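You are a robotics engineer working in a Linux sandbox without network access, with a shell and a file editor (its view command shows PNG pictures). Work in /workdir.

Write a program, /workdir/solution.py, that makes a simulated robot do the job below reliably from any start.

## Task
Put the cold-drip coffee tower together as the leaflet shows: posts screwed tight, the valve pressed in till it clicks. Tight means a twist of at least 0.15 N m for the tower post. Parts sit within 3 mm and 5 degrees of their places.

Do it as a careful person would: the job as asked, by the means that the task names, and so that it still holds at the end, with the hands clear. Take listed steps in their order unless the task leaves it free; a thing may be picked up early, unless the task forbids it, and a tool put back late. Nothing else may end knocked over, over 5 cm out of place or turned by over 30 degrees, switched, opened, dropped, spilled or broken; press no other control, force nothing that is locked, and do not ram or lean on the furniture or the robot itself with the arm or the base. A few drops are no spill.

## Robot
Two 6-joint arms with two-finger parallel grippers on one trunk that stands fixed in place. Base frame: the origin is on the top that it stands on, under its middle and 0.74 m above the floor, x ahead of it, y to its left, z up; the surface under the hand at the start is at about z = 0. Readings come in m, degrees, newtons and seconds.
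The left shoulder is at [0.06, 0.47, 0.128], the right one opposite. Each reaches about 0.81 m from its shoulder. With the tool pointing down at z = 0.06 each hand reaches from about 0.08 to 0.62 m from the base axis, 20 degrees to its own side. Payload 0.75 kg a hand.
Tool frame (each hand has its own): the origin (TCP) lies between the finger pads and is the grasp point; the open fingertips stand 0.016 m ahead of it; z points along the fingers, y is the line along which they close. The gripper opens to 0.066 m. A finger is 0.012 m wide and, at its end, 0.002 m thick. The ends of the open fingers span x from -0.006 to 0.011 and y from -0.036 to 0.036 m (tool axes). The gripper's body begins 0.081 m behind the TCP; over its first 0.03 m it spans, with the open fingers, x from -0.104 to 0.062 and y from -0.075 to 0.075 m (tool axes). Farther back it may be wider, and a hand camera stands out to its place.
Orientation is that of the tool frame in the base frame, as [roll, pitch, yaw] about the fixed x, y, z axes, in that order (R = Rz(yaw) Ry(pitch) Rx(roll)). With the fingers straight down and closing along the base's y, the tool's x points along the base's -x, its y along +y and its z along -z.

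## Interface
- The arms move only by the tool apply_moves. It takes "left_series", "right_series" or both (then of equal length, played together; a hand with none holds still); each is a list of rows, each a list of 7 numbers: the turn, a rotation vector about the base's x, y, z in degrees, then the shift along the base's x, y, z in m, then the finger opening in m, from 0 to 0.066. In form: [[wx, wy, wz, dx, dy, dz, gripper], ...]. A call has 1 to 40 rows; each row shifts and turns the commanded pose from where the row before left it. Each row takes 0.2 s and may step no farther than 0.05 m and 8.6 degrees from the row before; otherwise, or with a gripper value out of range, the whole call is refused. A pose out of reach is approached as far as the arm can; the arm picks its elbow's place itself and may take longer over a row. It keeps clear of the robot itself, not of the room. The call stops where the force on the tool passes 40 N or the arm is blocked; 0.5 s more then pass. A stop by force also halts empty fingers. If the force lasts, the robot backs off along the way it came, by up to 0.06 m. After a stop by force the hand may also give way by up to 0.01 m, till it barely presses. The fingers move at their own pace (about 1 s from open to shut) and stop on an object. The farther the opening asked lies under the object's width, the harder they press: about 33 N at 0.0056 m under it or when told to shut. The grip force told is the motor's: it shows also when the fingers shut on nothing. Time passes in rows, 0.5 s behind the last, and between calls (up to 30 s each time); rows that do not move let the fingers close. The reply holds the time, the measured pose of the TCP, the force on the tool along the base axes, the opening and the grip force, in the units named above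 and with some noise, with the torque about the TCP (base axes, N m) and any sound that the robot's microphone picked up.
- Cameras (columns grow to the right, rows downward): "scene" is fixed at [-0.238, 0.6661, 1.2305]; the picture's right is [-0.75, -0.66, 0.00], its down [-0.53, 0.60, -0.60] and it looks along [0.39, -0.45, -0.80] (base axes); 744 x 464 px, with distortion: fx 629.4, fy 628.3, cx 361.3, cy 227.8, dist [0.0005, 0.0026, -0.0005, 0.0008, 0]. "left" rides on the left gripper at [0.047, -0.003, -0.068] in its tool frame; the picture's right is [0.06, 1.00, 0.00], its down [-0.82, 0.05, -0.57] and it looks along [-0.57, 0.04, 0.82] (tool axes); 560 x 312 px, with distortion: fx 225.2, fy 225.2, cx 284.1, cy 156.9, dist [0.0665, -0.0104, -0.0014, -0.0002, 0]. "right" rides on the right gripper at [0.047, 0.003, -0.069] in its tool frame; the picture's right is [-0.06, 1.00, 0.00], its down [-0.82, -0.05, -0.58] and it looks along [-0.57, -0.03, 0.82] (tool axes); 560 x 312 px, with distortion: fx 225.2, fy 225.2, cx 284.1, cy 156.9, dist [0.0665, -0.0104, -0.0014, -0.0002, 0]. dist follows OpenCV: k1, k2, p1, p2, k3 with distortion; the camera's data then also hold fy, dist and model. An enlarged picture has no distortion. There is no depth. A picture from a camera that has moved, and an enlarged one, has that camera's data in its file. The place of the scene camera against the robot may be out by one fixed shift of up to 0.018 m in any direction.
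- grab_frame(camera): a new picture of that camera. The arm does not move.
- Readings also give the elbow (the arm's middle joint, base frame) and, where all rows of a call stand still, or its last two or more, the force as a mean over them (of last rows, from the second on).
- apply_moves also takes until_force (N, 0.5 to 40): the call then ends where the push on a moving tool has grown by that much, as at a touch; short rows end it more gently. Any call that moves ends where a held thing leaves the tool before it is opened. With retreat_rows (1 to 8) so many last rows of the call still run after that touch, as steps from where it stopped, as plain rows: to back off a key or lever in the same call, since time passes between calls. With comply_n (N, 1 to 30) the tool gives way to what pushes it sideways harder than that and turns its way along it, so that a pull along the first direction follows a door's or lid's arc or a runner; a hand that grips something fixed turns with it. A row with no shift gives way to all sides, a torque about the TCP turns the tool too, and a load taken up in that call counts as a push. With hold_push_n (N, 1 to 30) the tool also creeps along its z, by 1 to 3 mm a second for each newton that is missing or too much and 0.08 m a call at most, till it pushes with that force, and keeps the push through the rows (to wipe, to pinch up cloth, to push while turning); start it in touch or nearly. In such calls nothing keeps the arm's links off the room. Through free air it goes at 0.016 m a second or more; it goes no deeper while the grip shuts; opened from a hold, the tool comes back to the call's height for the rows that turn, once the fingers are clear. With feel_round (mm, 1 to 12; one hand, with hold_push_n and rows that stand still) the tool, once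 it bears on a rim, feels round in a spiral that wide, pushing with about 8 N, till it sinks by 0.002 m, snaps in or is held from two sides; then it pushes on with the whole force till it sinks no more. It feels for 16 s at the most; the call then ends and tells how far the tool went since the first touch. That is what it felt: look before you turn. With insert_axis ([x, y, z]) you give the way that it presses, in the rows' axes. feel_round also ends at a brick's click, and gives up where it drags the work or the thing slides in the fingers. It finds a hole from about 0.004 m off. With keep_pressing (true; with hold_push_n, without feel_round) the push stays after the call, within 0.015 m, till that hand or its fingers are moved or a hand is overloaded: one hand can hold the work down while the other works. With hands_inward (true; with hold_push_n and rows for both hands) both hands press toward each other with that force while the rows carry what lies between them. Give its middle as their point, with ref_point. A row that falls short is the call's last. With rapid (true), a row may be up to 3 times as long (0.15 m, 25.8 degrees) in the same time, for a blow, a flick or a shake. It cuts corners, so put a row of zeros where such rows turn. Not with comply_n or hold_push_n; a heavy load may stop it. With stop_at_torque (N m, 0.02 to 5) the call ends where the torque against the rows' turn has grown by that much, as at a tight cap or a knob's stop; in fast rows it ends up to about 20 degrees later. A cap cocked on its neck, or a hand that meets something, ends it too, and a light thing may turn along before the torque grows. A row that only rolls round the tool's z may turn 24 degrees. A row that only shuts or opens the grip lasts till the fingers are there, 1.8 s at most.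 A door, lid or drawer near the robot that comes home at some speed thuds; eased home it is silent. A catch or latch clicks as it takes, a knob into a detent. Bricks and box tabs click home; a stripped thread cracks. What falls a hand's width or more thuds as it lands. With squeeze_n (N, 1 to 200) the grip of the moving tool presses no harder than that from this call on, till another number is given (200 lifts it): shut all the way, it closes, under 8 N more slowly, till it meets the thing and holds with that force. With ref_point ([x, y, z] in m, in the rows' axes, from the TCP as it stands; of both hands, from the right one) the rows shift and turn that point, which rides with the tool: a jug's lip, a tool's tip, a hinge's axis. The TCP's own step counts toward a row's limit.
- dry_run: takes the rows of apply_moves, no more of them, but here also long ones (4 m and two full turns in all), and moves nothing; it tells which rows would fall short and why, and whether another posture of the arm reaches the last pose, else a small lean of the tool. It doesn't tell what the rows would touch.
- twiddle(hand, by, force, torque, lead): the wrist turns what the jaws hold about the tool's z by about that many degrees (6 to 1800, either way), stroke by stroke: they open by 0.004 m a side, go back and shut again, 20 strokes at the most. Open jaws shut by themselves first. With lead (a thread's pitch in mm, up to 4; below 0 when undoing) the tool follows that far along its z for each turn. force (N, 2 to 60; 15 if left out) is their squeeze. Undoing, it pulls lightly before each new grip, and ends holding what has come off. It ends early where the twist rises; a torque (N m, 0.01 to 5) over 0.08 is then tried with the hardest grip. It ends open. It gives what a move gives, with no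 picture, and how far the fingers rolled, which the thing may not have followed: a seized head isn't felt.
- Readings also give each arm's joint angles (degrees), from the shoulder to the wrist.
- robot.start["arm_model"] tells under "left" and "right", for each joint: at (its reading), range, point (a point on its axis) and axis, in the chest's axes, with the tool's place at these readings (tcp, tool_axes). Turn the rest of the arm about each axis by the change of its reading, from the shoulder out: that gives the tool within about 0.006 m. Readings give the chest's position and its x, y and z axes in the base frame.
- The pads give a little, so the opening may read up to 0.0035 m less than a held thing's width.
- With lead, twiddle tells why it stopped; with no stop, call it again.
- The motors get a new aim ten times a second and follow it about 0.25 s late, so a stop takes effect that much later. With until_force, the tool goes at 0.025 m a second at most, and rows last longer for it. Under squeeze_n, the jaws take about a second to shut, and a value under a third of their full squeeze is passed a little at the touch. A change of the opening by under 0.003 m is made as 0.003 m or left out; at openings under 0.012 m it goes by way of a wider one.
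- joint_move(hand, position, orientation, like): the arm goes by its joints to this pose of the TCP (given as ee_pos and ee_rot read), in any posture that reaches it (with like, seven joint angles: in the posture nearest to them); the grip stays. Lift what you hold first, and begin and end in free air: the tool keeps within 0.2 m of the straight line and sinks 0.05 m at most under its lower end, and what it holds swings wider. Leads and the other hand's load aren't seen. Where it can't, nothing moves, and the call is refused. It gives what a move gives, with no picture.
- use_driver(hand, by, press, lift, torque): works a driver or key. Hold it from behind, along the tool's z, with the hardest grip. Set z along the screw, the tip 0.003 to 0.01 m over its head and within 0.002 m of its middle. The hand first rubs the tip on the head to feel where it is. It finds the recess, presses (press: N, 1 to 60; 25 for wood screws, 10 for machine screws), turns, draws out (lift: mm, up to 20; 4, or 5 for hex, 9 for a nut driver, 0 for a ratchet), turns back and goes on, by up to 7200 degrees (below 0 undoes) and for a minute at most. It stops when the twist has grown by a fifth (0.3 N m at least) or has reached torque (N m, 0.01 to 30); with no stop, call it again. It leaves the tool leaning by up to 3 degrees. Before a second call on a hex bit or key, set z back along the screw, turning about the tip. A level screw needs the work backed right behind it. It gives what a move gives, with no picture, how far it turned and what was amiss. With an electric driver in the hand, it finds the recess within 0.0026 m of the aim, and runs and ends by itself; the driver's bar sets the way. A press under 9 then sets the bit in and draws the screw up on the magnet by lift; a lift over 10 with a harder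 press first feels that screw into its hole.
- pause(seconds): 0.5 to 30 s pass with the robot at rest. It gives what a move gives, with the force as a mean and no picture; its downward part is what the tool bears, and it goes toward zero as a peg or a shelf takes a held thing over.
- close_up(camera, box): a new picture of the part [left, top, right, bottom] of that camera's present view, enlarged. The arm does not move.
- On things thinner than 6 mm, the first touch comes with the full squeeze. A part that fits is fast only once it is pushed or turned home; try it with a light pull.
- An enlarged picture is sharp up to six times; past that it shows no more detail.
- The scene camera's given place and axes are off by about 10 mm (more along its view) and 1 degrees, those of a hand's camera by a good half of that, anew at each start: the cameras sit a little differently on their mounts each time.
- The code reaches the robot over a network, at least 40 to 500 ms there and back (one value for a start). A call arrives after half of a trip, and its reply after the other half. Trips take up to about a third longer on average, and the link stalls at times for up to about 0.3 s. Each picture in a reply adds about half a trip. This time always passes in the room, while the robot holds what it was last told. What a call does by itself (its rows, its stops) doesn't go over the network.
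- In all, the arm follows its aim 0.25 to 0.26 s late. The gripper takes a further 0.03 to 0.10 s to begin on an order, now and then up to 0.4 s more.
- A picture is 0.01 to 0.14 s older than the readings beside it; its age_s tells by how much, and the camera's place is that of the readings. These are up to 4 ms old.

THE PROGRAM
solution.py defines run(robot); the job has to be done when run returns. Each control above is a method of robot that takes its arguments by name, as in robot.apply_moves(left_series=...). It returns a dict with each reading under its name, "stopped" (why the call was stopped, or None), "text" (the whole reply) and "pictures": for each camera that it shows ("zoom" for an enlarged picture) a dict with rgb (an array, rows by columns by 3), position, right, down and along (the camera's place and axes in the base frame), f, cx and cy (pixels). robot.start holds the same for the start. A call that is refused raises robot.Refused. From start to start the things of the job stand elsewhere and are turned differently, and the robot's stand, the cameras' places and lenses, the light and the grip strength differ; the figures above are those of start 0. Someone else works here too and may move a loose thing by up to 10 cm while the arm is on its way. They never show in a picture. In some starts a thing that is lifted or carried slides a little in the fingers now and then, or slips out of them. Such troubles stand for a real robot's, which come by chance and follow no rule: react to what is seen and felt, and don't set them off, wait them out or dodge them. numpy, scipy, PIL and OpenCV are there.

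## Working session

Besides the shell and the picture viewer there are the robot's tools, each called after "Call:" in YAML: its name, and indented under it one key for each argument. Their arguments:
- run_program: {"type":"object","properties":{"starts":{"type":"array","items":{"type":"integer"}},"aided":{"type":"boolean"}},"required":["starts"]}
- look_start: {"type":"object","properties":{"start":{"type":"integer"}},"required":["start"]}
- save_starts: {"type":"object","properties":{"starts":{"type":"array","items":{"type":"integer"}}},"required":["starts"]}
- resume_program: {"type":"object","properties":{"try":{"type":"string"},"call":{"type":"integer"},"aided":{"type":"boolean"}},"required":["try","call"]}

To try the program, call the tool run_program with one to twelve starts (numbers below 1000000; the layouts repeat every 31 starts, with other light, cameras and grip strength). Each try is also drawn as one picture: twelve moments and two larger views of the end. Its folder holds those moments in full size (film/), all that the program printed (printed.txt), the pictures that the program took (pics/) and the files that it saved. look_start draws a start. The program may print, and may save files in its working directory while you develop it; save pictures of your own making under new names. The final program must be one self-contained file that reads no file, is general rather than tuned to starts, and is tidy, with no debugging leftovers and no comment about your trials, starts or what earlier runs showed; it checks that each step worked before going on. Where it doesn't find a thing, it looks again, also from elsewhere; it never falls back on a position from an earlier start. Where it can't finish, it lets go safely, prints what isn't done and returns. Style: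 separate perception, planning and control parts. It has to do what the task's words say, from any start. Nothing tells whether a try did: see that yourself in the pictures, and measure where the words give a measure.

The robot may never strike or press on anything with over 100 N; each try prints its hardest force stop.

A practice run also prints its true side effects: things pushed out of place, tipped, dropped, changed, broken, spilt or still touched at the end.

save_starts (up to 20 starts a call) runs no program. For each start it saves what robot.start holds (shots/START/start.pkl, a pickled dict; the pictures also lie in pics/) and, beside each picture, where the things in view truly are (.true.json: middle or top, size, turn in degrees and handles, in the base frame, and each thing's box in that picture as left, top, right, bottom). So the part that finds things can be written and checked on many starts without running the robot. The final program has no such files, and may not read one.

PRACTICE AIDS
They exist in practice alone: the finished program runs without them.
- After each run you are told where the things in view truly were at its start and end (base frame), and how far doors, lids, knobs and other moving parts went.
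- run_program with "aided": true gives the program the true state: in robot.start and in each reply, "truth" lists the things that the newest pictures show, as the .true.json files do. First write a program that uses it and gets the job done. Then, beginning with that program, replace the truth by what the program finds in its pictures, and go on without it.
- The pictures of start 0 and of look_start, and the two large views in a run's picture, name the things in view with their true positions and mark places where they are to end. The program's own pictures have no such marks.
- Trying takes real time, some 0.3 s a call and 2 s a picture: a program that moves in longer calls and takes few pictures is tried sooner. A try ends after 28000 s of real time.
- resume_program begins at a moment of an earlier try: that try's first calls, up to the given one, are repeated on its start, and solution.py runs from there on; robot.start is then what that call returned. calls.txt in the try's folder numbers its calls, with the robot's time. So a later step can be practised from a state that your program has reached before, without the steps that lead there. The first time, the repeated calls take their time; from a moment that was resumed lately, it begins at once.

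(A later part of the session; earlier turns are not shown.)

```bash
cd /workdir && cat src/30_vision.py src/35_search.py
```

```text
# ======================================================================================
# PERCEPTION
# ======================================================================================

# Each material's colours against the white table: weight, then mean and spread of `colour_features`.
COLOURS = [
    (TABLE, 0.15, 0.01, 0.04, -0.53, 0.023, 0.018, 0.032, -0.103, -0.103, 0.365),
    (TABLE, 0.85, 0.00, 0.00, 0.01, 0.019, 0.010, 0.027, -0.052, -0.078, 0.123),
    (WALNUT, 0.71, 0.54, 0.59, -3.19, 0.147, 0.178, 0.059, 0.240, 0.080, 0.264),
    (WALNUT, 0.29, 0.59, 0.72, -2.60, 0.198, 0.268, 0.065, 0.025, 0.078, 0.328),
    (BRASS, 0.16, 0.64, 0.98, -3.50, 0.285, 0.385, 0.289, 0.234, 0.328, 0.088),
    (BRASS, 0.37, 0.56, 1.56, -2.22, 0.105, 0.275, 0.207, 0.041, 0.289, 0.316),
    (BRASS, 0.48, 0.50, 1.66, -1.43, 0.074, 0.339, 0.254, 0.012, 0.260, 0.292),
    (MAPLE, 0.20, 0.37, 0.90, -1.40, 0.087, 0.172, 0.092, -0.463, -0.043, 0.346),
    (MAPLE, 0.80, 0.29, 0.78, -0.30, 0.076, 0.101, 0.058, -0.154, -0.036, 0.093),
    (OAK, 0.25, 0.46, 0.99, -2.23, 0.079, 0.170, 0.099, 0.126, 0.346, 0.427),
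    (OAK, 0.75, 0.46, 1.09, -0.89, 0.046, 0.065, 0.058, -0.202, 0.017, 0.239),
    (CLAY, 1.00, 1.21, 1.35, -1.76, 0.133, 0.186, 0.060, -0.040, 0.105, 0.252),
    (SLATE, 1.00, -0.11, -0.20, -2.68, 0.049, 0.048, 0.053, -0.120, -0.065, 0.274),
    (BLACK, 1.00, 0.00, -0.04, -3.48, 0.039, 0.020, 0.056, -0.017, -0.027, 0.215),
    (STEEL, 0.75, 0.02, 0.08, -1.74, 0.041, 0.030, 0.043, -0.079, -0.119, 0.308),
    (STEEL, 0.25, 0.01, 0.08, -0.97, 0.033, 0.017, 0.033, 0.035, -0.109, 0.272),
    (GLASS, 0.23, -0.21, -0.04, -0.67, 0.099, 0.081, 0.055, -0.242, 0.084, 0.247),
    (GLASS, 0.77, -0.20, -0.07, -0.48, 0.075, 0.032, 0.029, 0.107, -0.010, 0.255),
]
WHITE = 200
EDGE_CHANNEL = len(MATERIALS)
UNCLAIMED_CHANNEL = EDGE_CHANNEL + 2
GAMMA = 2.2
LEVELS = 5


def colour_features(rgb):
    """Redness, yellowness and brightness on a log scale, of colours whose white is WHITE."""
    red, green, blue = np.moveaxis(np.log((rgb / WHITE) ** GAMMA + 0.015), -1, 0)
    return np.stack([red - green, (red + green) / 2 - blue, green], axis=-1)


@functools.cache
def material_table():
    """For every colour (six bits a channel), how likely it is to be each material."""
    levels = np.arange(64) * 4 + 1.5
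    colours = np.stack(np.meshgrid(levels, levels, levels, indexing="ij"), axis=-1).reshape(-1, 3)
    features = colour_features(colours).astype(np.float32)
    density = np.full((len(MATERIALS), len(colours)), 1e-9, np.float32)
    density[PLAIN] = 0.02
    for material, weight, *numbers in COLOURS:
        spread = np.zeros((3, 3), np.float32)
        spread[np.tril_indices(3)] = numbers[3:]
        misfit = np.sum(((features - np.float32(numbers[:3])) @ np.linalg.inv(spread).T) ** 2, axis=1)
        density[material] += weight / np.linalg.det(spread) * (1 + misfit / 6) ** -4.5
    return np.ascontiguousarray((255 * density / density.sum(axis=0)).astype(np.uint8).T)


def mosaic(pictures):
    """One picture made of several close-ups that a camera took from the same place."""
    focal = max(picture["f"] for picture in pictures)
    scales = [focal / picture["f"] for picture in pictures]
    starts = np.array([-scale * np.array([p["cx"], p["cy"]]) for scale, p in zip(scales, pictures)])
    ends = starts + [scale * (np.array(p["rgb"].shape[1::-1]) - 1) for scale, p in zip(scales, pictures)]
    origin = starts.min(axis=0)
    width, height = (ends.max(axis=0) - origin).astype(int)
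    rgb = np.zeros((height, width, 3), np.uint8)
    for picture, scale, start in zip(pictures, scales, starts):
        cv2.warpAffine(picture["rgb"], np.column_stack([scale * np.eye(2), start - origin]), (width, height), rgb,
                       cv2.INTER_CUBIC, cv2.BORDER_TRANSPARENT)
    return dict(pictures[0], rgb=rgb, f=focal, cx=-origin[0], cy=-origin[1])


class View:
    """A picture without distortion, with the maps that shapes are matched against."""

    def __init__(self, picture):
        self.picture, self.rgb, self.focal = picture, picture["rgb"], picture["f"]
        self.centre = np.array([picture["cx"], picture["cy"]])
        self.size = np.array(self.rgb.shape[1::-1])
        self.light = cv2.GaussianBlur(255 * (self.rgb.astype(np.float32) / 255) ** GAMMA, (0, 0), 0.7)
        self.white = np.full(3, float(WHITE))
        self._maps = {}

    def project(self, points):
        return self.centre + self.focal * points[..., :2] / np.maximum(points[..., 2:], 1e-3)

    def rays(self, pixels):
        return np.column_stack([(pixels - self.centre) / self.focal, np.ones(len(pixels))])

    def shows(self, points):
        pixels = self.project(points)
        return (points[..., Z] > 0.02) & np.all((pixels > 3) & (pixels < self.size - 4), axis=-1)

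    def balance(self, camera, usual):
        """Takes the picture's white from the table; where too little of that shows, the usual white."""
        rows, columns = np.mgrid[2:self.size[1]:8, 2:self.size[0]:8].reshape(2, -1)
        rays = self.rays(np.column_stack([columns, rows])) @ camera[:3, :3].T
        ground = camera[:2, 3] - rays[:, :2] * camera[Z, 3] / np.minimum(rays[:, Z:], -1e-3)
        colours = self.rgb[rows, columns].astype(float)
        pale = (colours.min(axis=1) > 0.72 * colours.max(axis=1)) & (colours[:, 1] > 0.55 * usual[1])
        colours = colours[pale & np.all((ground > WORK_AREA[0]) & (ground < WORK_AREA[1]), axis=1)]
        self.white = usual
        if len(colours) > 0.1 * len(rows):
            low, high = np.percentile(colours[:, 1], [50, 85])
            self.white = colours[(colours[:, 1] >= low) & (colours[:, 1] <= high)].mean(axis=0)

    def level_for(self, shape, pose):
        """The coarseness at which the shape is some seventy pixels across."""
        radius = self.focal * min(shape.radius, 0.07) / max(pose[Z, 3], 0.05)
        return int(np.clip(np.log2(radius / 25), 0, 3))

    def maps(self, level):
        """Evidence for each material and for edges in each direction, framed by a border of zeros."""
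        if level not in self._maps:
            size = tuple(self.size // 2 ** level)
            rgb = cv2.resize(self.rgb, size, interpolation=cv2.INTER_AREA)
            code = np.minimum(rgb * np.float32(WHITE / 4 / self.white), 63).astype(np.int32) @ np.int32([4096, 64, 1])
            materials = material_table()[code].astype(np.float32) / 255 - 0.3
            tone = cv2.GaussianBlur(np.sqrt(rgb.astype(np.float32) + 10) * 20, (0, 0), 0.8)
            across, down = cv2.Sobel(tone, -1, 1, 0) / 8, cv2.Sobel(tone, -1, 0, 1) / 8
            xx, xy, yy = (np.einsum("ijk,ijk->ij", a, b) for a, b in ((across, across), (across, down), (down, down)))
            strength = cv2.dilate(xx + yy, np.ones((3, 3))) + 12
            stack = np.dstack([materials, (xx - yy) / strength, 2 * xy / strength, rgb.any(axis=2)]).astype(np.float32)
            stack = cv2.copyMakeBorder(cv2.GaussianBlur(stack, (0, 0), 0.7), 1, 1, 1, 1, cv2.BORDER_CONSTANT)
            self._maps[level] = (100 * stack).astype(np.int8)
        return self._maps[level]

    def claim(self, shape, pose):
        """Takes the evidence that a known shape accounts for out of the maps."""
        channels = [GLASS] if shape.clear else slice(None)
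        for solid in shape.bulk:
            points = carry(pose, solid.skin(solid.radius / 4))
            pixels = self.project(points[points[:, Z] > 0.005]).clip(-10000, 10000)
            for level in range(LEVELS if len(pixels) > 2 else 0):
                maps = self.maps(level)
                outline = np.int32((cv2.convexHull(np.float32(pixels)) + 0.5) / 2 ** level + 1)
                covered = cv2.fillConvexPoly(np.zeros(maps.shape[:2], np.uint8), outline, 1) > 0
                cells = maps[covered]
                cells[:, channels] = cells[:, UNCLAIMED_CHANNEL] = 0
                maps[covered] = cells

    def cells(self, pixels, level):
        """Where pixels lie in the maps of a level, as flat indices."""
        rows, columns = self.maps(level).shape[:2]
        scale = (self.size // 2 ** level) / self.size
        column = np.clip((pixels[..., 0] + 0.5) * scale[0] + 1, 0, columns - 1).astype(np.int32)
        row = np.clip((pixels[..., 1] + 0.5) * scale[1] + 1, 0, rows - 1).astype(np.int32)
        return row * columns + column

    def evidence(self, pixels, channels, level):
        maps = self.maps(level)
        return maps.ravel()[self.cells(pixels, level) * maps.shape[2] + channels] * np.float32(0.01)

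    def edges_across(self, pixels, normals, reach):
        """The offsets and strengths of the picture's edges on short lines through the pixels."""
        offsets = np.arange(-reach - 1, reach + 1.01, 0.5)
        lines = pixels[:, None] + offsets[:, None] * normals[:, None]
        profile = 0
        for aside in (-1.4, 0, 1.4):
            spots = (lines + aside * normals[:, None, ::-1] * [-1, 1]).astype(np.float32)
            profile = profile + cv2.remap(self.light, spots[..., 0], spots[..., 1], cv2.INTER_CUBIC,
                                          borderMode=cv2.BORDER_REPLICATE) / 3
        slope = length(profile[:, 2:] - profile[:, :-2])
        before, here, after = slope[:, :-2], slope[:, 1:-1], slope[:, 2:]
        refinement = np.clip(0.25 * (before - after) / np.minimum(before - 2 * here + after, -1e-6), -0.25, 0.25)
        brightness = cv2.blur(profile.max(axis=2), (7, 1))[:, 2:-2]
        contrast = here * (150 / (brightness + 15)) ** 0.77 / GAMMA
        return offsets[2:-2] + refinement, np.where((here > before) & (here >= after), contrast, 0)


def hidden(points, blockers):
    """Which points (camera axes) lie behind one of the blockers, each a shape and its pose."""
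    result = np.zeros(len(points), bool)
    if len(points):
        middle = unit(points.mean(axis=0))
        cone = np.arccos(np.clip(unit(points) @ middle, -1, 1)).max()
        for shape, pose in blockers:
            centre = pose[:3, :3] @ shape.centre + pose[:3, 3]
            distance = length(centre)
            if distance > shape.radius:
                if np.arccos(np.clip(centre @ middle / distance, -1, 1)) > cone + np.arcsin(shape.radius / distance):
                    continue
            reach, _ = shape.hit(inverse(pose)[:3, 3], points @ pose[:3, :3])
            result |= reach < 1 - 0.7 * MM / length(points)
    return result


def visible_edges(view, shape, pose, blockers, gap):
    """Edge points about `gap` pixels apart that the camera can see, and the share that they make up."""
    depth = max(carry(pose, shape.centre[None])[0, Z], 0.05)
    edges = shape.edges(inverse(pose)[:3, 3], max(gap * depth / view.focal, shape.radius / 25))
    total = max(len(edges), 1)
    edges = edges.only(view.shows(carry(pose, edges.points)))
    edges = edges.only(~hidden(carry(pose, edges.points + 0.5 * MM * edges.normals), blockers))
    return edges, len(edges) / total


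def edge_normals(view, edges, pose):
    """The edge points' pixels, and the outward normals of the edges there."""
    pixels = view.project(carry(pose, edges.points))
    along = view.project(carry(pose, edges.points + 1e-5 * edges.tangents)) - pixels
    outward = view.project(carry(pose, edges.points + 1e-5 * edges.normals)) - pixels
    normals = unit(along[:, ::-1] * [1, -1])
    return pixels, normals * np.where(np.sum(normals * outward, axis=1) < 0, -1, 1)[:, None]


class Template:
    """What a shape should look like in a view: weighted samples of materials and edges."""
    GRID = 30

    def __init__(self, view, shape, pose, blockers):
        self.view, self.level = view, view.level_for(shape, pose)
        edges, self.share = visible_edges(view, shape, pose, blockers, 4 * 2 ** self.level)
        _, normals = edge_normals(view, edges, pose)
        weights = np.where(edges.outline, 1.0, 0.5)
        weights *= self.share / max(weights.sum(), 1)
        points, materials, amounts = self._regions(shape, pose, blockers)
        self.points = np.vstack([points, edges.points, edges.points])
        self.channels = np.concatenate([materials, np.repeat([EDGE_CHANNEL, EDGE_CHANNEL + 1], len(edges))])
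        self.weights = np.concatenate([amounts, weights * (normals[:, 0] ** 2 - normals[:, 1] ** 2),
                                       weights * 2 * normals[:, 0] * normals[:, 1]]).astype(np.float32)

    def _regions(self, shape, pose, blockers):
        """Samples inside the outline count for the shape; the same materials just outside, against it."""
        skin = carry(pose, shape.coloured)
        outline = self.view.project(skin[skin[:, Z] > 0.02]).clip(-self.view.size, 2 * self.view.size)
        if len(outline) < 3:
            return np.zeros((0, 3)), np.zeros(0, int), np.zeros(0)
        step = max(np.sqrt(np.prod(np.ptp(outline, axis=0))) / self.GRID, 1.0)
        axes = [np.arange(low - 4 * step, high + 4 * step, step) for low, high in zip(outline.min(0), outline.max(0))]
        grid = np.stack(np.meshgrid(*axes), axis=-1)
        rays = self.view.rays(grid.reshape(-1, 2))
        reach, materials = shape.hit(inverse(pose)[:3, 3], rays @ pose[:3, :3])
        inside = np.isfinite(reach)
        if not inside.any():
            return np.zeros((0, 3)), np.zeros(0, int), np.zeros(0)
        apart, nearest = ndimage.distance_transform_edt(~inside.reshape(grid.shape[:2]), return_indices=True)
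        nearest = np.ravel_multi_index(nearest, grid.shape[:2]).ravel()
        points, materials = rays * reach[nearest, None], materials[nearest]
        counts = np.bincount(materials[inside], minlength=len(MATERIALS))
        weights = np.where(materials == PLAIN, 0, np.maximum(counts[materials], 1) ** -0.35)
        around = (apart.ravel() > 0) & (apart.ravel() < 3.1)
        weights *= inside / max(weights[inside].sum(), 1e-9) - 0.6 * around / max(weights[around].sum(), 1e-9)
        keep = np.flatnonzero((weights != 0) & self.view.shows(points))
        keep = keep[~hidden(points[keep], blockers)]
        if len(keep) > 300:
            few = np.random.default_rng(0).choice(keep, 300, replace=False)
            weights[few] *= len(keep) / 300
            keep = few
        return carry(inverse(pose), points[keep]), materials[keep], weights[keep]

    def score(self, poses, coarser=0):
        """How well the picture bears the shape out at each pose; over 1 for a clear, whole view."""
        pixels = self.view.project(carry(np.float32(poses), np.float32(self.points)))
        return self.view.evidence(pixels, self.channels, self.level + coarser) @ self.weights

    def open_share(self, pose):
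        """The share of the shape that is in the picture and not claimed by others."""
        inner = (self.weights > 0) & (self.channels < EDGE_CHANNEL)
        pixels = self.view.project(carry(pose, self.points[inner]))
        return self.view.evidence(pixels, UNCLAIMED_CHANNEL, self.level) @ self.weights[inner]


def nudged_many(pose, nudges):
    poses = np.tile(pose, (len(nudges), 1, 1))
    poses[:, :3, :3] = Rotation.from_rotvec(nudges[:, 3:]).as_matrix() @ pose[:3, :3]
    poses[:, :3, 3] += nudges[:, :3]
    return poses


def best_pose(score, pose, spread, rounds=5, draws=500):
    """Climbs a score from a pose of the given spread, by drawing poses ever closer to the best ones."""
    random = np.random.default_rng(0)
    root = np.linalg.cholesky(spread + 1e-12 * np.eye(6))
    kept, width = np.zeros((1, 6)), 1.2
    for step in range(rounds):
        trial = kept[random.integers(len(kept), size=draws)] + width * random.standard_normal((draws, 6))
        trial[:len(kept)] = kept
        values = score(nudged_many(pose, trial @ root.T), step < rounds / 3) - 0.004 * np.sum(trial ** 2, axis=1)
        kept = trial[np.argsort(-values)[:max(4, 24 >> step)]]
        width *= 0.33 if step == 0 else 0.55
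    return nudged(pose, root @ kept[0])


@dataclass
class Match:
    """A shape's fit to a view. The picture asks that `weights` times a nudge of `pose` be `pull`."""
    pose: np.ndarray
    weights: np.ndarray
    pull: np.ndarray
    support: float      # the share of the visible edges that the picture has too
    share: float        # the share of the edges that are visible


def fit_edges(view, shape, guess, spread, pose, blockers, first_blur):
    """Settles the shape's edges on the picture's, starting at `pose` and mindful of `guess` and its spread."""
    prior = linalg.block_diag(np.linalg.inv(spread + 1e-12 * np.eye(6)), 1 / 0.35 ** 2)
    rough = max(0.6, 0.12 * MM * view.focal / pose[Z, 3])
    blurs = np.geomspace(max(first_blur, 1.5 * rough), rough, 5)
    swelling = 0.0
    for stage, blur in enumerate(blurs):
        if stage in (0, 3):
            edges, share = visible_edges(view, shape, pose, blockers, 3.5)
            if len(edges) < 12:
                return None
        points = carry(pose, edges.points)
        pixels, normals = edge_normals(view, edges, pose)
        across = np.column_stack([normals, -np.sum(normals * points[:, :2], axis=1) / points[:, Z]])
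        across *= view.focal / points[:, Z:]
        slopes = np.column_stack([across, np.cross(points - pose[:3, 3], across), edges.outline])
        offsets, contrast = view.edges_across(pixels, normals, np.ceil(3 * blur + 1))
        trust = contrast ** 2 / (contrast ** 2 + (3.5 if shape.clear else 6) ** 2)
        so_far = np.append(nudge_between(guess, pose), 0)
        step = np.append(np.zeros(6), swelling)
        for _ in range(5):
            votes = trust * np.exp(-0.5 * ((offsets - (slopes @ step)[:, None]) / blur) ** 2)
            total = votes.sum(axis=1)
            target = (votes * offsets).sum(axis=1) / (total + 1e-9)
            weight = total / (total + 0.25) / blur ** 2 * min(1, 100 / len(edges))
            information, demand = slopes.T @ (slopes * weight[:, None]), slopes.T @ (weight * target)
            step = np.linalg.solve(information + prior, demand - prior @ so_far)
        fitted_from, pose, swelling = pose, nudged(pose, step[:6]), step[6]
    importance = np.where(edges.outline, 1.0, 0.3)
    support = np.average(np.minimum(votes.max(axis=1) / 0.5, 1), weights=importance)
    coupling = information[:6, 6] / (information[6, 6] + prior[6, 6])
    information, demand = information[:6, :6] - np.outer(coupling, information[6, :6]), demand[:6] - coupling * demand[6]
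    floor = np.diag(np.array([0.1 * MM, 0.1 * MM, 0.1 * MM + 0.001 * pose[Z, 3], *[0.1 * DEG] * 3]) ** 2)
    softening = np.linalg.inv(np.eye(6) + information @ floor)
    values, axes = np.linalg.eigh(softening @ information)
    values = np.maximum(values, 1e-3)
    return Match(fitted_from, np.sqrt(values)[:, None] * axes.T, axes.T @ softening @ demand / np.sqrt(values),
                 float(support), share)


def match_shape(view, shape, guess, spread, blockers):
    """Finds the shape near a guessed pose (camera axes) of the given spread."""
    pose = guess
    scale = view.focal / max(guess[Z, 3], 0.05)
    doubt = scale * np.sqrt(max(spread[X, X], spread[Y, Y]) + shape.radius ** 2 * np.trace(spread[3:, 3:]) / 6)
    grain = 2 ** view.level_for(shape, guess)
    if doubt > 1.5 * grain:
        for width in (1, 0.3) if doubt > 6 * grain else (1,):
            template = Template(view, shape, pose, blockers if width < 1 or doubt < 6 * grain else [])
            if template.share < 0.1:
                return None
            pose = best_pose(template.score, pose, spread * width ** 2, draws=1500 if doubt > 12 * grain else 400)
    return fit_edges(view, shape, guess, spread, pose, blockers, min(doubt, 1.7 * grain))




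@dataclass
class Find:
    """A place (base frame) at which a picture seems to show a shape."""
    shape: Shape
    pose: np.ndarray
    score: float
    support: float = 0.0


def on_table(shape, attitude):
    """The pose with this attitude at which the shape just touches the table, its centre over the origin."""
    x, y, _ = attitude[:3, :3] @ shape.centre
    return shift(-x, -y, -carry(attitude, shape.skin)[:, Z].min()) @ attitude


@functools.cache
def resting_tilts(shape):
    """The tilts at which a shape can rest on the table, upright first."""
    if not shape.round:
        return [0.0, np.pi] if shape in (DARK_SHELF, PALE_SHELF) else [0.0]
    profile = shape.solids[0].profile
    section = np.vstack([profile, profile * [-1, 1]])
    middle = np.array([0, np.average(shape.skin[:, Z])])
    hull = ConvexHull(section)
    tilts = {0.0}
    for (start, end), (outward, upward, _) in zip(section[hull.simplices], hull.equations):
        if outward > -1e-6 and (middle - start) @ (end - start) > 0 and (middle - end) @ (start - end) > 0:
            tilts.add(round(abs(np.arctan2(outward, -upward)), 3))
    return sorted(tilts)


def attitudes(shape, tilts):
    """Poses on the table at these tilts, turned every way that looks different."""
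    yaws = np.arange(0, 360, 20 if shape.round else 12) * DEG
    return [on_table(shape, turn(Z, yaw) @ turn(Y, tilt))
            for tilt in tilts for yaw in (yaws[:1] if shape.round and np.sin(tilt) < 0.01 else yaws)]


def in_work_area(points):
    return np.all((points[..., :2] > WORK_AREA[0]) & (points[..., :2] < WORK_AREA[1]), axis=-1)


def patches(view, camera, shape, height, count):
    """The middles of the patches of a shape's main colour, as points at that height over the table."""
    solid = next(solid for solid in shape.solids if shape.colour in solid.materials)
    level = 2 if view.size[0] > 800 else 1
    evidence = np.maximum(view.maps(level)[1:-1, 1:-1, shape.colour], 0).astype(np.float32) / 70
    size = view.focal * solid.radius / length(camera[:3, 3] * [0, 0, 1.3]) / 2 ** level
    smooth = cv2.GaussianBlur(evidence, (0, 0), max(0.3 * size, 1), borderType=cv2.BORDER_CONSTANT)
    rows, columns = np.nonzero((smooth == ndimage.maximum_filter(smooth, int(0.7 * size) + 3)) & (smooth > 0.12))
    rays = view.rays((np.column_stack([columns, rows]) + 0.5) * 2 ** level - 0.5) @ camera[:3, :3].T
    points = camera[:3, 3] + rays * (height - camera[Z, 3]) / np.minimum(rays[:, Z:], -1e-3)
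    order = np.argsort(-smooth[rows, columns])
    return solid, points[order][in_work_area(points[order])][:count]


def search(view, camera, shape, tilts, count):
    """The likeliest places of a shape that rests at one of the tilts; `camera` is the view's pose."""
    to_camera = inverse(camera)
    ways = attitudes(shape, tilts)
    solid, points = patches(view, camera, shape, min(shape.centre[Z], 0.04), count)
    reach = max(0.5 * solid.radius, 0.02)
    steps = np.linspace(-reach, reach, 11)
    grid = shift(*np.array(np.meshgrid(steps, steps)).reshape(2, -1))
    finds = []
    for point in points:
        rough = []
        for way in ways:
            pose = shift(*(point - carry(way, solid.centre[None])[0])[:2]) @ way
            template = Template(view, shape, to_camera @ pose, [])
            scores = template.score(to_camera @ grid @ pose, coarser=1)
            rough.append(Find(shape, grid[scores.argmax()] @ pose, scores.max()))
        rough.sort(key=lambda find: -find.score)
        finds += [polished(view, camera, find) for find in rough[:3] if find.score > max(0.15, 0.7 * rough[0].score)]
    return finds


def polished(view, camera, find):
    """A rough find, moved to where it fits best."""
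    shape, pose = find.shape, inverse(camera) @ find.pose
    lean = 7 * DEG if shape in (DARK_SHELF, PALE_SHELF) or tilt_of(find.pose) > 0.1 else 1 * DEG
    step = max(0.08 * min(shape.radius, 0.1), 3 * MM)
    axes = np.kron(np.eye(2), camera[:3, :3].T)
    spread = axes @ np.diag([step, step, 3 * MM + 0.6 * lean * shape.radius, lean, lean, 6 * DEG]) ** 2 @ axes.T
    for width in (1, 0.3):
        pose = best_pose(Template(view, shape, pose, []).score, pose, spread * width ** 2, draws=300)
    match = fit_edges(view, shape, pose, spread, pose, [], 2 ** view.level_for(shape, pose))
    return Find(shape, camera @ (match.pose if match else pose), find.score, match.support if match else 0.0)


def merit(view, camera, find):
    """How sure a find is, judged on the part of it that nothing else accounts for."""
    pose = inverse(camera) @ find.pose
    template = Template(view, find.shape, pose, [])
    share = template.open_share(pose)
    score = template.score(pose[None])[0] / max(share, 0.6)
    return 0.6 * score + 0.4 * min(find.support / max(share, 0.6), 1) - 0.1 * (tilt_of(find.pose) > 0.3)


def surest(finds, shapes, enough):
    """The best find, once the listed shapes are shared out over the places where something was found."""
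    centres = np.array([carry(find.pose, find.shape.centre[None])[0] for find in finds])
    sites = np.argmax(length(centres[:, None, :2] - centres[:, :2]) < 0.025, axis=1)
    margins = np.array([[(find.score - enough) * (find.shape is shape) for find in finds] for shape in shapes])
    table = np.stack([np.max(margins * (sites == site), axis=1).clip(0) for site in range(len(finds))], axis=1)
    row, site = max(zip(*linear_sum_assignment(table, maximize=True)), key=lambda pair: table[pair])
    return finds[np.argmax(margins[row] * (sites == site))] if table[row, site] > 0 else None


def identify(view, camera, shapes):
    """Finds as many of the listed shapes as the picture shows: large before small, upright before toppled."""
    missing, found = list(shapes), []
    for smallest, enough, toppled in ((0.08, 0.8, False), (0.08, 0.68, True), (0, 0.84, False), (0, 0.72, True)):
        finds = [find for shape in dict.fromkeys(missing) if shape.radius > smallest
                 for find in search(view, camera, shape, resting_tilts(shape)[:None if toppled else 1],
                                    4 + 2 * missing.count(shape))]
        while finds:
            for find in finds:
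                find.score = merit(view, camera, find)
            best = surest(finds, missing, enough)
            if best is None:
                break
            found.append(best)
            missing.remove(best.shape)
            view.claim(best.shape, inverse(camera) @ best.pose)
            finds = [find for find in finds if find.shape in missing and find is not best and find.score > 0.4]
    return found
```

```bash
cd /workdir && cat src/40_estimate.py src/45_world.py src/70_control.py
```

```text
@dataclass(eq=False)
class Unknown:
    """Some numbers that are believed to be near zero, within `doubt`."""
    doubt: np.ndarray
    value: np.ndarray
    index: np.ndarray


def moved_to(slopes, lever):
    """Slopes of a nudge, restated for an origin that lies `lever` away."""
    moved = slopes.copy()
    moved[:3] -= cross_matrix(lever) @ slopes[3:]
    return moved


class Place:
    """A pose, given against a parent place up to an unknown nudge."""

    def __init__(self, parent, nominal, unknown=None):
        self.parent, self.nominal, self.unknown = parent, nominal, unknown

    @property
    def local(self):
        return nudged(self.nominal, self.unknown.value) if self.unknown else self.nominal

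    def locate(self, known):
        """The pose in the base frame, the slopes of its nudge, and the unknowns' indices that these are for."""
        if self not in known:
            known[self] = self._locate(known)
        return known[self]

    def _locate(self, known):
        parent, slopes, index = (np.eye(4), np.zeros((6, 0)), np.zeros(0, int))
        if self.parent:
            parent, slopes, index = self.parent.locate(known)
        pose = parent @ self.local
        slopes = moved_to(slopes, pose[:3, 3] - parent[:3, 3])
        if self.unknown:
            slopes = np.hstack([slopes, np.kron(np.eye(2), parent[:3, :3])])
            index = np.concatenate([index, self.unknown.index])
        return pose, slopes, index

    @property
    def pose(self):
        return self.locate({})[0]


class Flaws:
    """How an arm truly stands against its readings: its foot is a little off, and so is each joint."""
    FOOT = [2.5 * MM, 2 * MM, 0.8 * MM, 0.1 * DEG, 0.2 * DEG, 0.3 * DEG]
    JOINTS = np.array([0.8, 0.7, 0.7, 2.5, 1.8, 2.5]) * DEG

    def __init__(self, hand, estimate):
        self.hand = hand
        self.foot = Place(None, np.eye(4), estimate.unknown(self.FOOT))
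        self.offsets = estimate.unknown(self.JOINTS)

    def links(self, q):
        """The true poses of the links and the tool at these readings."""
        return list(self.foot.local @ np.array(link_poses(self.hand, q + self.offsets.value)))

    def readings(self, tool):
        """The readings at which the tool truly has this pose."""
        return joints_for(self.hand, inverse(self.foot.local) @ tool) - self.offsets.value


class Stance(Place):
    """The tool's true place at one reading of the joints; its own nudge is what the flaws don't explain."""
    DOUBT = [0.25 * MM] * 3 + [0.08 * DEG] * 3

    def __init__(self, flaws, q, estimate):
        super().__init__(flaws.foot, None, estimate.unknown(self.DOUBT))
        self.flaws, self.q = flaws, q

    def _locate(self, known):
        foot, slopes, index = self.parent.locate(known)
        links = self.flaws.links(self.q)
        tcp = links[-1][:3, 3]
        slopes = np.hstack([moved_to(slopes, tcp - foot[:3, 3]), joint_twists(links, tcp), np.eye(6)])
        index = np.concatenate([index, self.flaws.offsets.index, self.unknown.index])
        return nudged(links[-1], self.unknown.value), slopes, index


def relate(viewer, place, known):
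    """One place in another's axes: the pose, the slopes of its nudge, and their unknowns' indices."""
    viewer_pose, viewer_slopes, viewer_index = viewer.locate(known)
    pose, slopes, index = place.locate(known)
    slopes = np.hstack([slopes, -moved_to(viewer_slopes, pose[:3, 3] - viewer_pose[:3, 3])])
    index, column = np.unique(np.concatenate([index, viewer_index]), return_inverse=True)
    slopes = np.kron(np.eye(2), viewer_pose[:3, :3].T) @ slopes @ np.eye(len(index))[column]
    return inverse(viewer_pose) @ pose, slopes, index


@dataclass(eq=False)
class Sighting:
    camera: Place
    place: Place
    match: Match
    thing: object
    misfit: float = 0.0


class Estimate:
    """The least-squares account of all sightings: where things are, and how arms and cameras err."""

    def __init__(self):
        self.unknowns, self.sightings = [], []
        self.covariance = np.zeros((0, 0))

    def unknown(self, doubt):
        doubt = np.array(doubt, float)
        self.unknowns.append(Unknown(doubt, 0 * doubt, len(self.covariance) + np.arange(len(doubt))))
        self.covariance = linalg.block_diag(self.covariance, np.diag(doubt ** 2))
        return self.unknowns[-1]

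    def expect(self, viewer, place):
        """One place's pose in another's axes, and the spread of that."""
        pose, slopes, index = relate(viewer, place, {})
        return pose, slopes @ self.covariance[np.ix_(index, index)] @ slopes.T

    def _residual(self, sighting, known):
        pose, slopes, index = relate(sighting.camera, sighting.place, known)
        match = sighting.match
        residual = match.weights @ nudge_between(match.pose, pose, sighting.thing.shape.round) - match.pull
        return residual, match.weights @ slopes, index

    def add(self, sighting, limit):
        """Takes a sighting in at once, unless it goes against what is known by more than the limit."""
        residual, slopes, index = self._residual(sighting, {})
        shared = self.covariance[:, index] @ slopes.T
        expected = np.linalg.inv(slopes @ shared[index] + np.eye(6))
        sighting.misfit = residual @ expected @ residual
        if sighting.misfit > limit:
            return False
        self.sightings.append(sighting)
        self.covariance -= shared @ expected @ shared.T
        self._step(-shared @ expected @ residual)
        return True

    def _step(self, step):
        for unknown in self.unknowns:
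            unknown.value = unknown.value + step[unknown.index]

    def solve(self, rounds=2):
        """Weighs all sightings anew, giving less weight to those that disagree with the rest."""
        doubt = np.concatenate([unknown.doubt for unknown in self.unknowns])
        for _ in range(rounds):
            information = np.diag(doubt ** -2.0)
            demand = -np.concatenate([unknown.value for unknown in self.unknowns]) / doubt ** 2
            known = {}
            for sighting in self.sightings:
                residual, slopes, index = self._residual(sighting, known)
                sighting.misfit = residual @ residual
                weighted = slopes.T / (1 + (sighting.misfit / 20) ** 2)
                information[np.ix_(index, index)] += weighted @ slopes
                demand[index] -= weighted @ residual
            scale = np.outer(doubt, doubt)
            self.covariance = np.linalg.inv(information * scale) * scale
            self._step(self.covariance @ demand)




def camera_pose(picture):
    left, _, right = np.linalg.svd(np.column_stack([picture["right"], picture["down"], picture["along"]]))
    return frame(left @ right, picture["position"])


def doubt(along, up, lean, spin):
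    """A doubt about a pose, from millimetres along and across a level face and degrees of lean and spin."""
    return np.array([along * MM, along * MM, up * MM, lean * DEG, lean * DEG, spin * DEG])


class Camera:
    """A camera's mount, on the stand or on a hand, and its lens."""

    def __init__(self, name, link, estimate):
        picture = link.reading["pictures"][name]
        self.lens = View(picture)
        self.white = self.lens.white
        self.mount = camera_pose(picture)
        if name in HANDS:
            self.mount = inverse(link.tool(name)) @ self.mount
        self.unknown = estimate.unknown(doubt(4.5, 7, 0.45, 0.45) if name in HANDS else doubt(13, 13, 0.9, 0.9))

    def box_round(self, points):
        """The part of the camera's view that shows the points (camera axes), in the view's proportions."""
        size = self.lens.size
        pixels = self.lens.project(points[points[:, Z] > 0.02]).clip(0, size)
        if len(pixels) == 0:
            return [0, 0, *size.tolist()]
        half = size / 2 * np.clip(1.15 * np.max(np.ptp(pixels, axis=0) / size), 1 / 6, 1)
        middle = np.clip((pixels.min(axis=0) + pixels.max(axis=0)) / 2, half, size - half)
        return np.concatenate([middle - half, middle + half]).round().astype(int).tolist()


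@dataclass(eq=False)
class Thing:
    """A thing on the table, in a hand or seated on another thing; or one whose place is not known."""
    shape: Shape
    bearer: object = None       # None for the table, a hand's name, or a Thing
    nominal: np.ndarray = None  # the pose of its pivot in the bearer's axes
    unknown: Unknown = None
    pivot: np.ndarray = None

    @property
    def known(self):
        return self.nominal is not None

    @property
    def seated(self):
        return isinstance(self.bearer, Thing)

    def place_on(self, parent):
        return Place(Place(parent, self.nominal, self.unknown), shift(*-self.pivot))

    @property
    def local(self):
        return self.place_on(None).pose


@dataclass(eq=False)
class Shot:
    """A view, with the places that the camera and the hands had when it was taken."""
    name: str
    view: View
    camera: Place
    stances: dict
    openings: dict


class World:
    """What is known of the things and of the robot's own flaws, and the means to find out more."""
    SLACK = np.diag(doubt(0.4, 0.4, 0.3, 0.3)) ** 2
    GATE = 45

    def __init__(self, link, shapes):
        self.link, self.estimate = link, Estimate()
        self.flaws = {hand: Flaws(hand, self.estimate) for hand in HANDS}
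        self.cameras = {name: Camera(name, link, self.estimate) for name in ("scene", *HANDS)}
        self.things = [Thing(shape) for shape in shapes]
        self._stances = {}

    # Where things are

    def links(self, hand):
        return self.flaws[hand].links(self.link.joints(hand))

    def tool(self, hand):
        return self.links(hand)[-1]

    def mount(self, name):
        return nudged(self.cameras[name].mount, self.cameras[name].unknown.value)

    def pose(self, thing):
        """The pose of a thing, a hand or (for None) the table."""
        if isinstance(thing, Thing):
            return self.pose(thing.bearer) @ thing.local
        return self.tool(thing) if thing else np.eye(4)

    def held_by(self, hand):
        return next((thing for thing in self.things if thing.bearer == hand), None)

    def root(self, thing):
        return self.root(thing.bearer) if thing.seated else thing

    def placed(self):
        return [thing for thing in self.things if self.root(thing).known]

    def lost(self):
        return [thing for thing in self.things if not thing.known]

    def assume(self, thing, pose, how_far, bearer=None, pivot=None):
        """Starts afresh on a thing's place: near this pose, borne by the bearer, turning about the pivot."""
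        thing.bearer, thing.pivot = bearer, thing.shape.centre if pivot is None else pivot
        thing.nominal = inverse(self.pose(bearer)) @ pose @ shift(*thing.pivot)
        thing.unknown = self.estimate.unknown(how_far)

    def assume_loose(self, thing, pose, along, spin=3):
        """As `assume`, for a thing that stands flat on the table or else lies some other way."""
        shelf_like = thing.shape in (DARK_SHELF, PALE_SHELF)
        if tilt_of(pose) < 7 * DEG and abs(pose[Z, 3]) < 10 * MM and not shelf_like:
            flat = shift(*pose[:2, 3]) @ turn(Z, np.arctan2(pose[Y, X], pose[X, X]))
            self.assume(thing, flat, doubt(along, 0.15, 0.08, spin), pivot=np.zeros(3))
        else:
            self.assume(thing, pose, doubt(along, min(along, 8), min(along, 6), max(spin, min(along, 6))))

    def loosen(self, thing, how_far):
        """Allows for a thing having moved a little on its bearer."""
        self.assume(thing, self.pose(thing), how_far, thing.bearer, thing.pivot)

    def forget(self, thing):
        thing.bearer = thing.nominal = None

    # Taking pictures

    def photograph(self, name, points=None):
        """A close-up round the points (base frame), or of all that the camera sees."""
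        camera = self.cameras[name]
        to_camera = inverse(self.pose(name if name in HANDS else None) @ self.mount(name))
        box = camera.box_round(np.zeros((0, 3)) if points is None else carry(to_camera, points))
        return self._shot(name, self.link.close_up(name, box))

    def panorama(self):
        """The whole work area as the scene camera sees it, put together from close-ups."""
        lens, pose = self.cameras["scene"].lens, self.mount("scene")
        corners = np.array(list(itertools.product(*WORK_AREA.T, (0, 0.12))))
        pixels = lens.project(carry(inverse(pose), corners)).clip(0, lens.size)
        low, span = pixels.min(axis=0), np.ptp(pixels, axis=0)
        magnification = 950 * length(pose[:3, 3] - corners.mean(axis=0)) / lens.focal
        counts = np.ceil(span * magnification / lens.size - 0.25).clip(1).astype(int)
        tile = np.minimum(lens.size * (np.max(span / counts / lens.size) + 0.01), lens.size)
        starts = np.linspace(low, low + span - tile, counts.max()).clip(0, lens.size - tile)
        starts = [np.linspace(starts[0, k], starts[-1, k], counts[k]) for k in (X, Y)]
        boxes = [np.concatenate([start, start + tile]).astype(int).tolist() for start in itertools.product(*starts)]
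        return self._shot("scene", mosaic([self.link.close_up("scene", box) for box in boxes]))

    def _shot(self, name, picture):
        for hand in HANDS:
            q = self.link.joints(hand)
            if hand not in self._stances or np.abs(q - self._stances[hand].q).max() > 0.2 * DEG:
                self._stances[hand] = Stance(self.flaws[hand], q, self.estimate)
        camera, view = self.cameras[name], View(picture)
        place = Place(self._stances.get(name), camera.mount, camera.unknown)
        view.balance(place.pose, camera.white)
        camera.white = view.white
        return Shot(name, view, place, dict(self._stances), {hand: self.link.opening(hand) for hand in HANDS})

    def _place(self, thing, shot):
        if isinstance(thing, Thing):
            return thing.place_on(self._place(thing.bearer, shot))
        return shot.stances.get(thing)

    def surroundings(self, shot, but=None):
        """The robot and the known things as shapes and poses in the shot's camera axes."""
        items = FIXTURES + [(thing.shape, self._place(thing, shot).pose) for thing in self.placed() if thing is not but]
        for hand, stance in shot.stances.items():
            shapes = arm_shapes(self.flaws[hand].links(stance.q), shot.openings[hand])
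            items += shapes[-2:] if hand == shot.name else shapes
        to_camera = inverse(shot.camera.pose)
        return [(shape, to_camera @ pose) for shape, pose in items]

    # Reading pictures

    def observe(self, shot, thing):
        """True if the shot shows the thing where it is expected, False if not, None if it can't tell."""
        place, shape = self._place(thing, shot), thing.shape
        guess, spread = self.estimate.expect(shot.camera, place)
        points = carry(guess, shape.skin)
        if shot.view.shows(points).mean() < 0.2 or shot.view.focal * shape.radius < 13 * length(points[0]):
            return None
        blockers = [item for item in self.surroundings(shot, thing) if not item[0].clear]
        match = match_shape(shot.view, shape, guess, spread + self.SLACK, blockers)
        if match is None or match.share < 0.25:
            return None
        if match.support > 0.55 and self.estimate.add(Sighting(shot.camera, place, match, thing), self.GATE):
            return True
        return False if match.share > 0.55 else None

    def review(self, shot, first=()):
        """Observes all known things, the given ones first and the largest next; returns the verdicts."""
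        things = sorted(self.placed(), key=lambda thing: (thing not in first, thing.shape.clear, -thing.shape.radius))
        furniture = (LEAFLET, RACK, BLOCK)
        return {thing: self.observe(shot, thing) for thing in things if thing.shape not in furniture}

    def look(self, name, things, around=()):
        """Takes a close-up of the things and of the points around, and reviews it."""
        points = np.vstack([carry(self.pose(thing), thing.shape.skin) for thing in things] + list(around))
        shot = self.photograph(name, points)
        return shot, self.review(shot, things)

    def observe_fingers(self, shot):
        """Ties a hand's camera to its fingertips."""
        ends, roots = fingers(shot.openings[shot.name])
        stance = shot.stances[shot.name]
        guess, spread = self.estimate.expect(shot.camera, stance)
        match = match_shape(shot.view, ends, guess, spread + self.SLACK, [(roots, guess)])
        return bool(match and match.support > 0.5
                    and self.estimate.add(Sighting(shot.camera, stance, match, Thing(ends)), self.GATE))

    def find(self, shots, things=None, along=15):
        """Searches the shots for the lost things, and keeps each find that the shots bear out."""
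        for shot in shots:
            lost = [thing for thing in things or self.things if not thing.known]
            if not lost:
                return
            view = View(shot.view.picture)
            view.white = shot.view.white
            for shape, pose in self.surroundings(shot):
                view.claim(shape, pose)
            for find in identify(view, shot.camera.pose, [thing.shape for thing in lost]):
                thing = next(thing for thing in lost if thing.shape is find.shape and not thing.known)
                self.assume_loose(thing, find.pose, along)
                verdicts = [self.observe(other, thing) for other in sorted(shots, key=lambda other: other is not shot)]
                if verdicts.count(False) > max(verdicts.count(True) - 1, 0):
                    self.disown(thing)

    def disown(self, thing):
        """Forgets a find that turned out wrong, along with what was concluded from it."""
        self.estimate.sightings = [sighting for sighting in self.estimate.sightings
                                   if sighting.place.parent.unknown is not thing.unknown]
        self.forget(thing)
        self.estimate.solve(1)
# ======================================================================================
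# CONTROL
# ======================================================================================

class Interrupted(Trouble):
    """The robot ended a move early."""


class Lag:
    """How far each joint stays behind its command: droop under weight, plus friction either way.

    A small Kalman filter per joint corrects both terms from every move in free air.
    """
    DROOP = np.array([0, -2.9, -0.9, 0, -9.0, 0]) * DEG
    FRICTION = np.array([0.15, 0.3, 0.36, 0.06, 0.1, 0.03]) * DEG
    LOADED_FRICTION = np.array([0, 1.45, 0, 0, 0, 0]) * DEG
    NOISE = 0.14 * DEG

    def __init__(self, hand):
        self.hand = hand
        self.correction = np.zeros((6, 2))
        self.spread = np.array([np.diag([0.4 * DEG, 0.3 * friction + 0.02 * DEG]) ** 2 for friction in self.FRICTION])

    def at(self, q, sides):
        levers = gravity_levers(link_poses(self.hand, q))
        friction = self.FRICTION + self.LOADED_FRICTION * np.abs(levers) + self.correction[:, 1]
        return self.DROOP * levers + self.correction[:, 0] + sides * np.maximum(friction, 0)

    def learn(self, q, sides, aim, travel):
        self.spread[:, 0, 0] += (0.07 * DEG) ** 2 + (0.1 * DEG) ** 2 * min(travel / (10 * DEG), 9)
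        self.spread[:, 1, 1] += (0.03 * self.FRICTION) ** 2
        weights = np.stack([np.ones(6), sides], axis=1)
        pull = np.einsum("jab,jb->ja", self.spread, weights)
        gain = pull / (np.sum(pull * weights, axis=1) + self.NOISE ** 2)[:, None]
        self.correction += gain * np.clip(aim - q - self.at(q, sides), -DEG, DEG)[:, None]
        self.spread -= gain[:, :, None] * pull[:, None, :]


class Arm:
    """Moves one arm along paths of joint readings, and works its gripper."""
    REVERSAL = 0.04 * DEG

    def __init__(self, link, hand):
        self.link, self.hand = link, hand
        self.lag = Lag(hand)
        self.sides = np.zeros(6)
        self.grip = FULLY_OPEN
        self.aim = self.q

    @property
    def q(self):
        return self.link.joints(self.hand)

    @property
    def opening(self):
        return self.link.opening(self.hand)

    def take_over(self):
        """Gives the arm one absolute command, so that its commanded pose is known from here on."""
        aim = self.q + self.lag.at(self.q, 0)
        tool = tool_pose(self.hand, aim)
        angles = Rotation.from_matrix(tool[:3, :3]).as_euler("xyz", degrees=True)
        self.link.call("joint_move", hand=self.hand, position=tool[:3, 3].tolist(), orientation=angles.tolist())
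        self.aim, self.sides = aim, np.zeros(6)

    def follow(self, path, speed=0.18, free=True, rest=1):
        """Moves through the waypoints. A move that may touch something is not `free`."""
        q, aims = self.q, []
        path = np.vstack([q, path])
        for target in self._timed(path, speed):
            self.sides = np.clip(self.sides + (target - q) / self.REVERSAL, -1, 1)
            aims.append(target + self.lag.at(target, self.sides))
            q = target
        self.command(aims + aims[-1:] * rest)
        if free:
            self.lag.learn(self.q, self.sides, self.aim, np.abs(path[-1] - path[0])[:5].max())

        self.grip = float(np.clip(opening, 0, FULLY_OPEN))
        self.command([self.aim] * 2)

    def command(self, aims):
        """Sends one row for each aim."""
        aims = np.clip(aims, JOINT_RANGE[:, 0] + 1.5 * DEG, JOINT_RANGE[:, 1] - 0.5 * DEG)
        tools = tool_pose(self.hand, np.vstack([self.aim, aims]))
        rows = []
        for before, after in zip(tools, tools[1:]):
            step = nudge_between(before, after) * (not np.array_equal(before, after))
            count = int(max(length(step[:3]) / 0.049, length(step[3:]) / (8.5 * DEG))) + 1
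            rows += [[*(step[3:] / DEG / count).tolist(), *(step[:3] / count).tolist(), self.grip]] * count
        self.aim = aims[-1]
        for first in range(0, len(rows), 40):
            reply = self.link.call("apply_moves", **{self.hand + "_series": rows[first:first + 40]})
            if reply["stopped"] or "out of reach" in reply["text"]:
                self.aim, self.sides = self.q, np.zeros(6)
                raise Interrupted(reply["stopped"] or "a pose was out of reach")

    def _timed(self, path, speed):
        """The path cut into rows of 0.2 s, starting and ending gently."""
        fine = np.vstack([path[:1]] + [np.linspace(a, b, int(np.abs(b - a).max() / (4 * DEG)) + 2)[1:]
                                       for a, b in zip(path, path[1:])])
        tools = tool_pose(self.hand, fine)
        steps = np.array([nudge_between(a, b) for a, b in zip(tools, tools[1:])])
        travel = np.max([length(steps[:, :3]), 0.3 * length(steps[:, 3:]),
                         0.25 * np.abs(np.diff(fine, axis=0)).max(axis=1)], axis=0)
        reached = np.concatenate([[0], np.cumsum(travel + 1e-9)])
        count = int(reached[-1] / (0.2 * speed)) + 1
        count += min(count - 1, 3)
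        pace = np.minimum(np.minimum(np.arange(count), np.arange(count)[::-1]) + 1, 4)
        marks = reached[-1] * np.cumsum(pace) / pace.sum()
        return np.stack([np.interp(marks, reached, joint) for joint in fine.T], axis=1)


class Link:
    """The connection to the robot; it keeps the newest readings."""

    def __init__(self, robot):
        self.robot, self.reading = robot, robot.start

    def call(self, control, **arguments):
        try:
            reply = getattr(self.robot, control)(**arguments)
        except self.robot.Refused as refusal:
            raise Trouble(f"{control} was refused: {refusal}") from refusal
        if "clock" in reply:
            self.reading = reply
        return reply

    def close_up(self, camera, box):
        return self.call("close_up", camera=camera, box=box)["pictures"]["zoom"]

    def opening(self, hand):
        return self.reading[hand + "_gripper_width"]

    def tool(self, hand):
        rotation = Rotation.from_euler("xyz", self.reading[hand + "_ee_rot"], degrees=True)
        return frame(rotation.as_matrix(), self.reading[hand + "_ee_pos"])

    def joints(self, hand):
        """The joint angles, worked out from the tool's pose, which is read more finely."""
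        mirror = np.array([-1, 1, 1, -1, 1, -1]) if hand == "left" else 1
        coarse = np.delete(self.reading[hand + "_joint angles"], 2) * DEG * mirror
        fine = joints_for(hand, self.tool(hand))
        return fine if np.all(np.abs(fine - coarse) < DEG) else coarse
```

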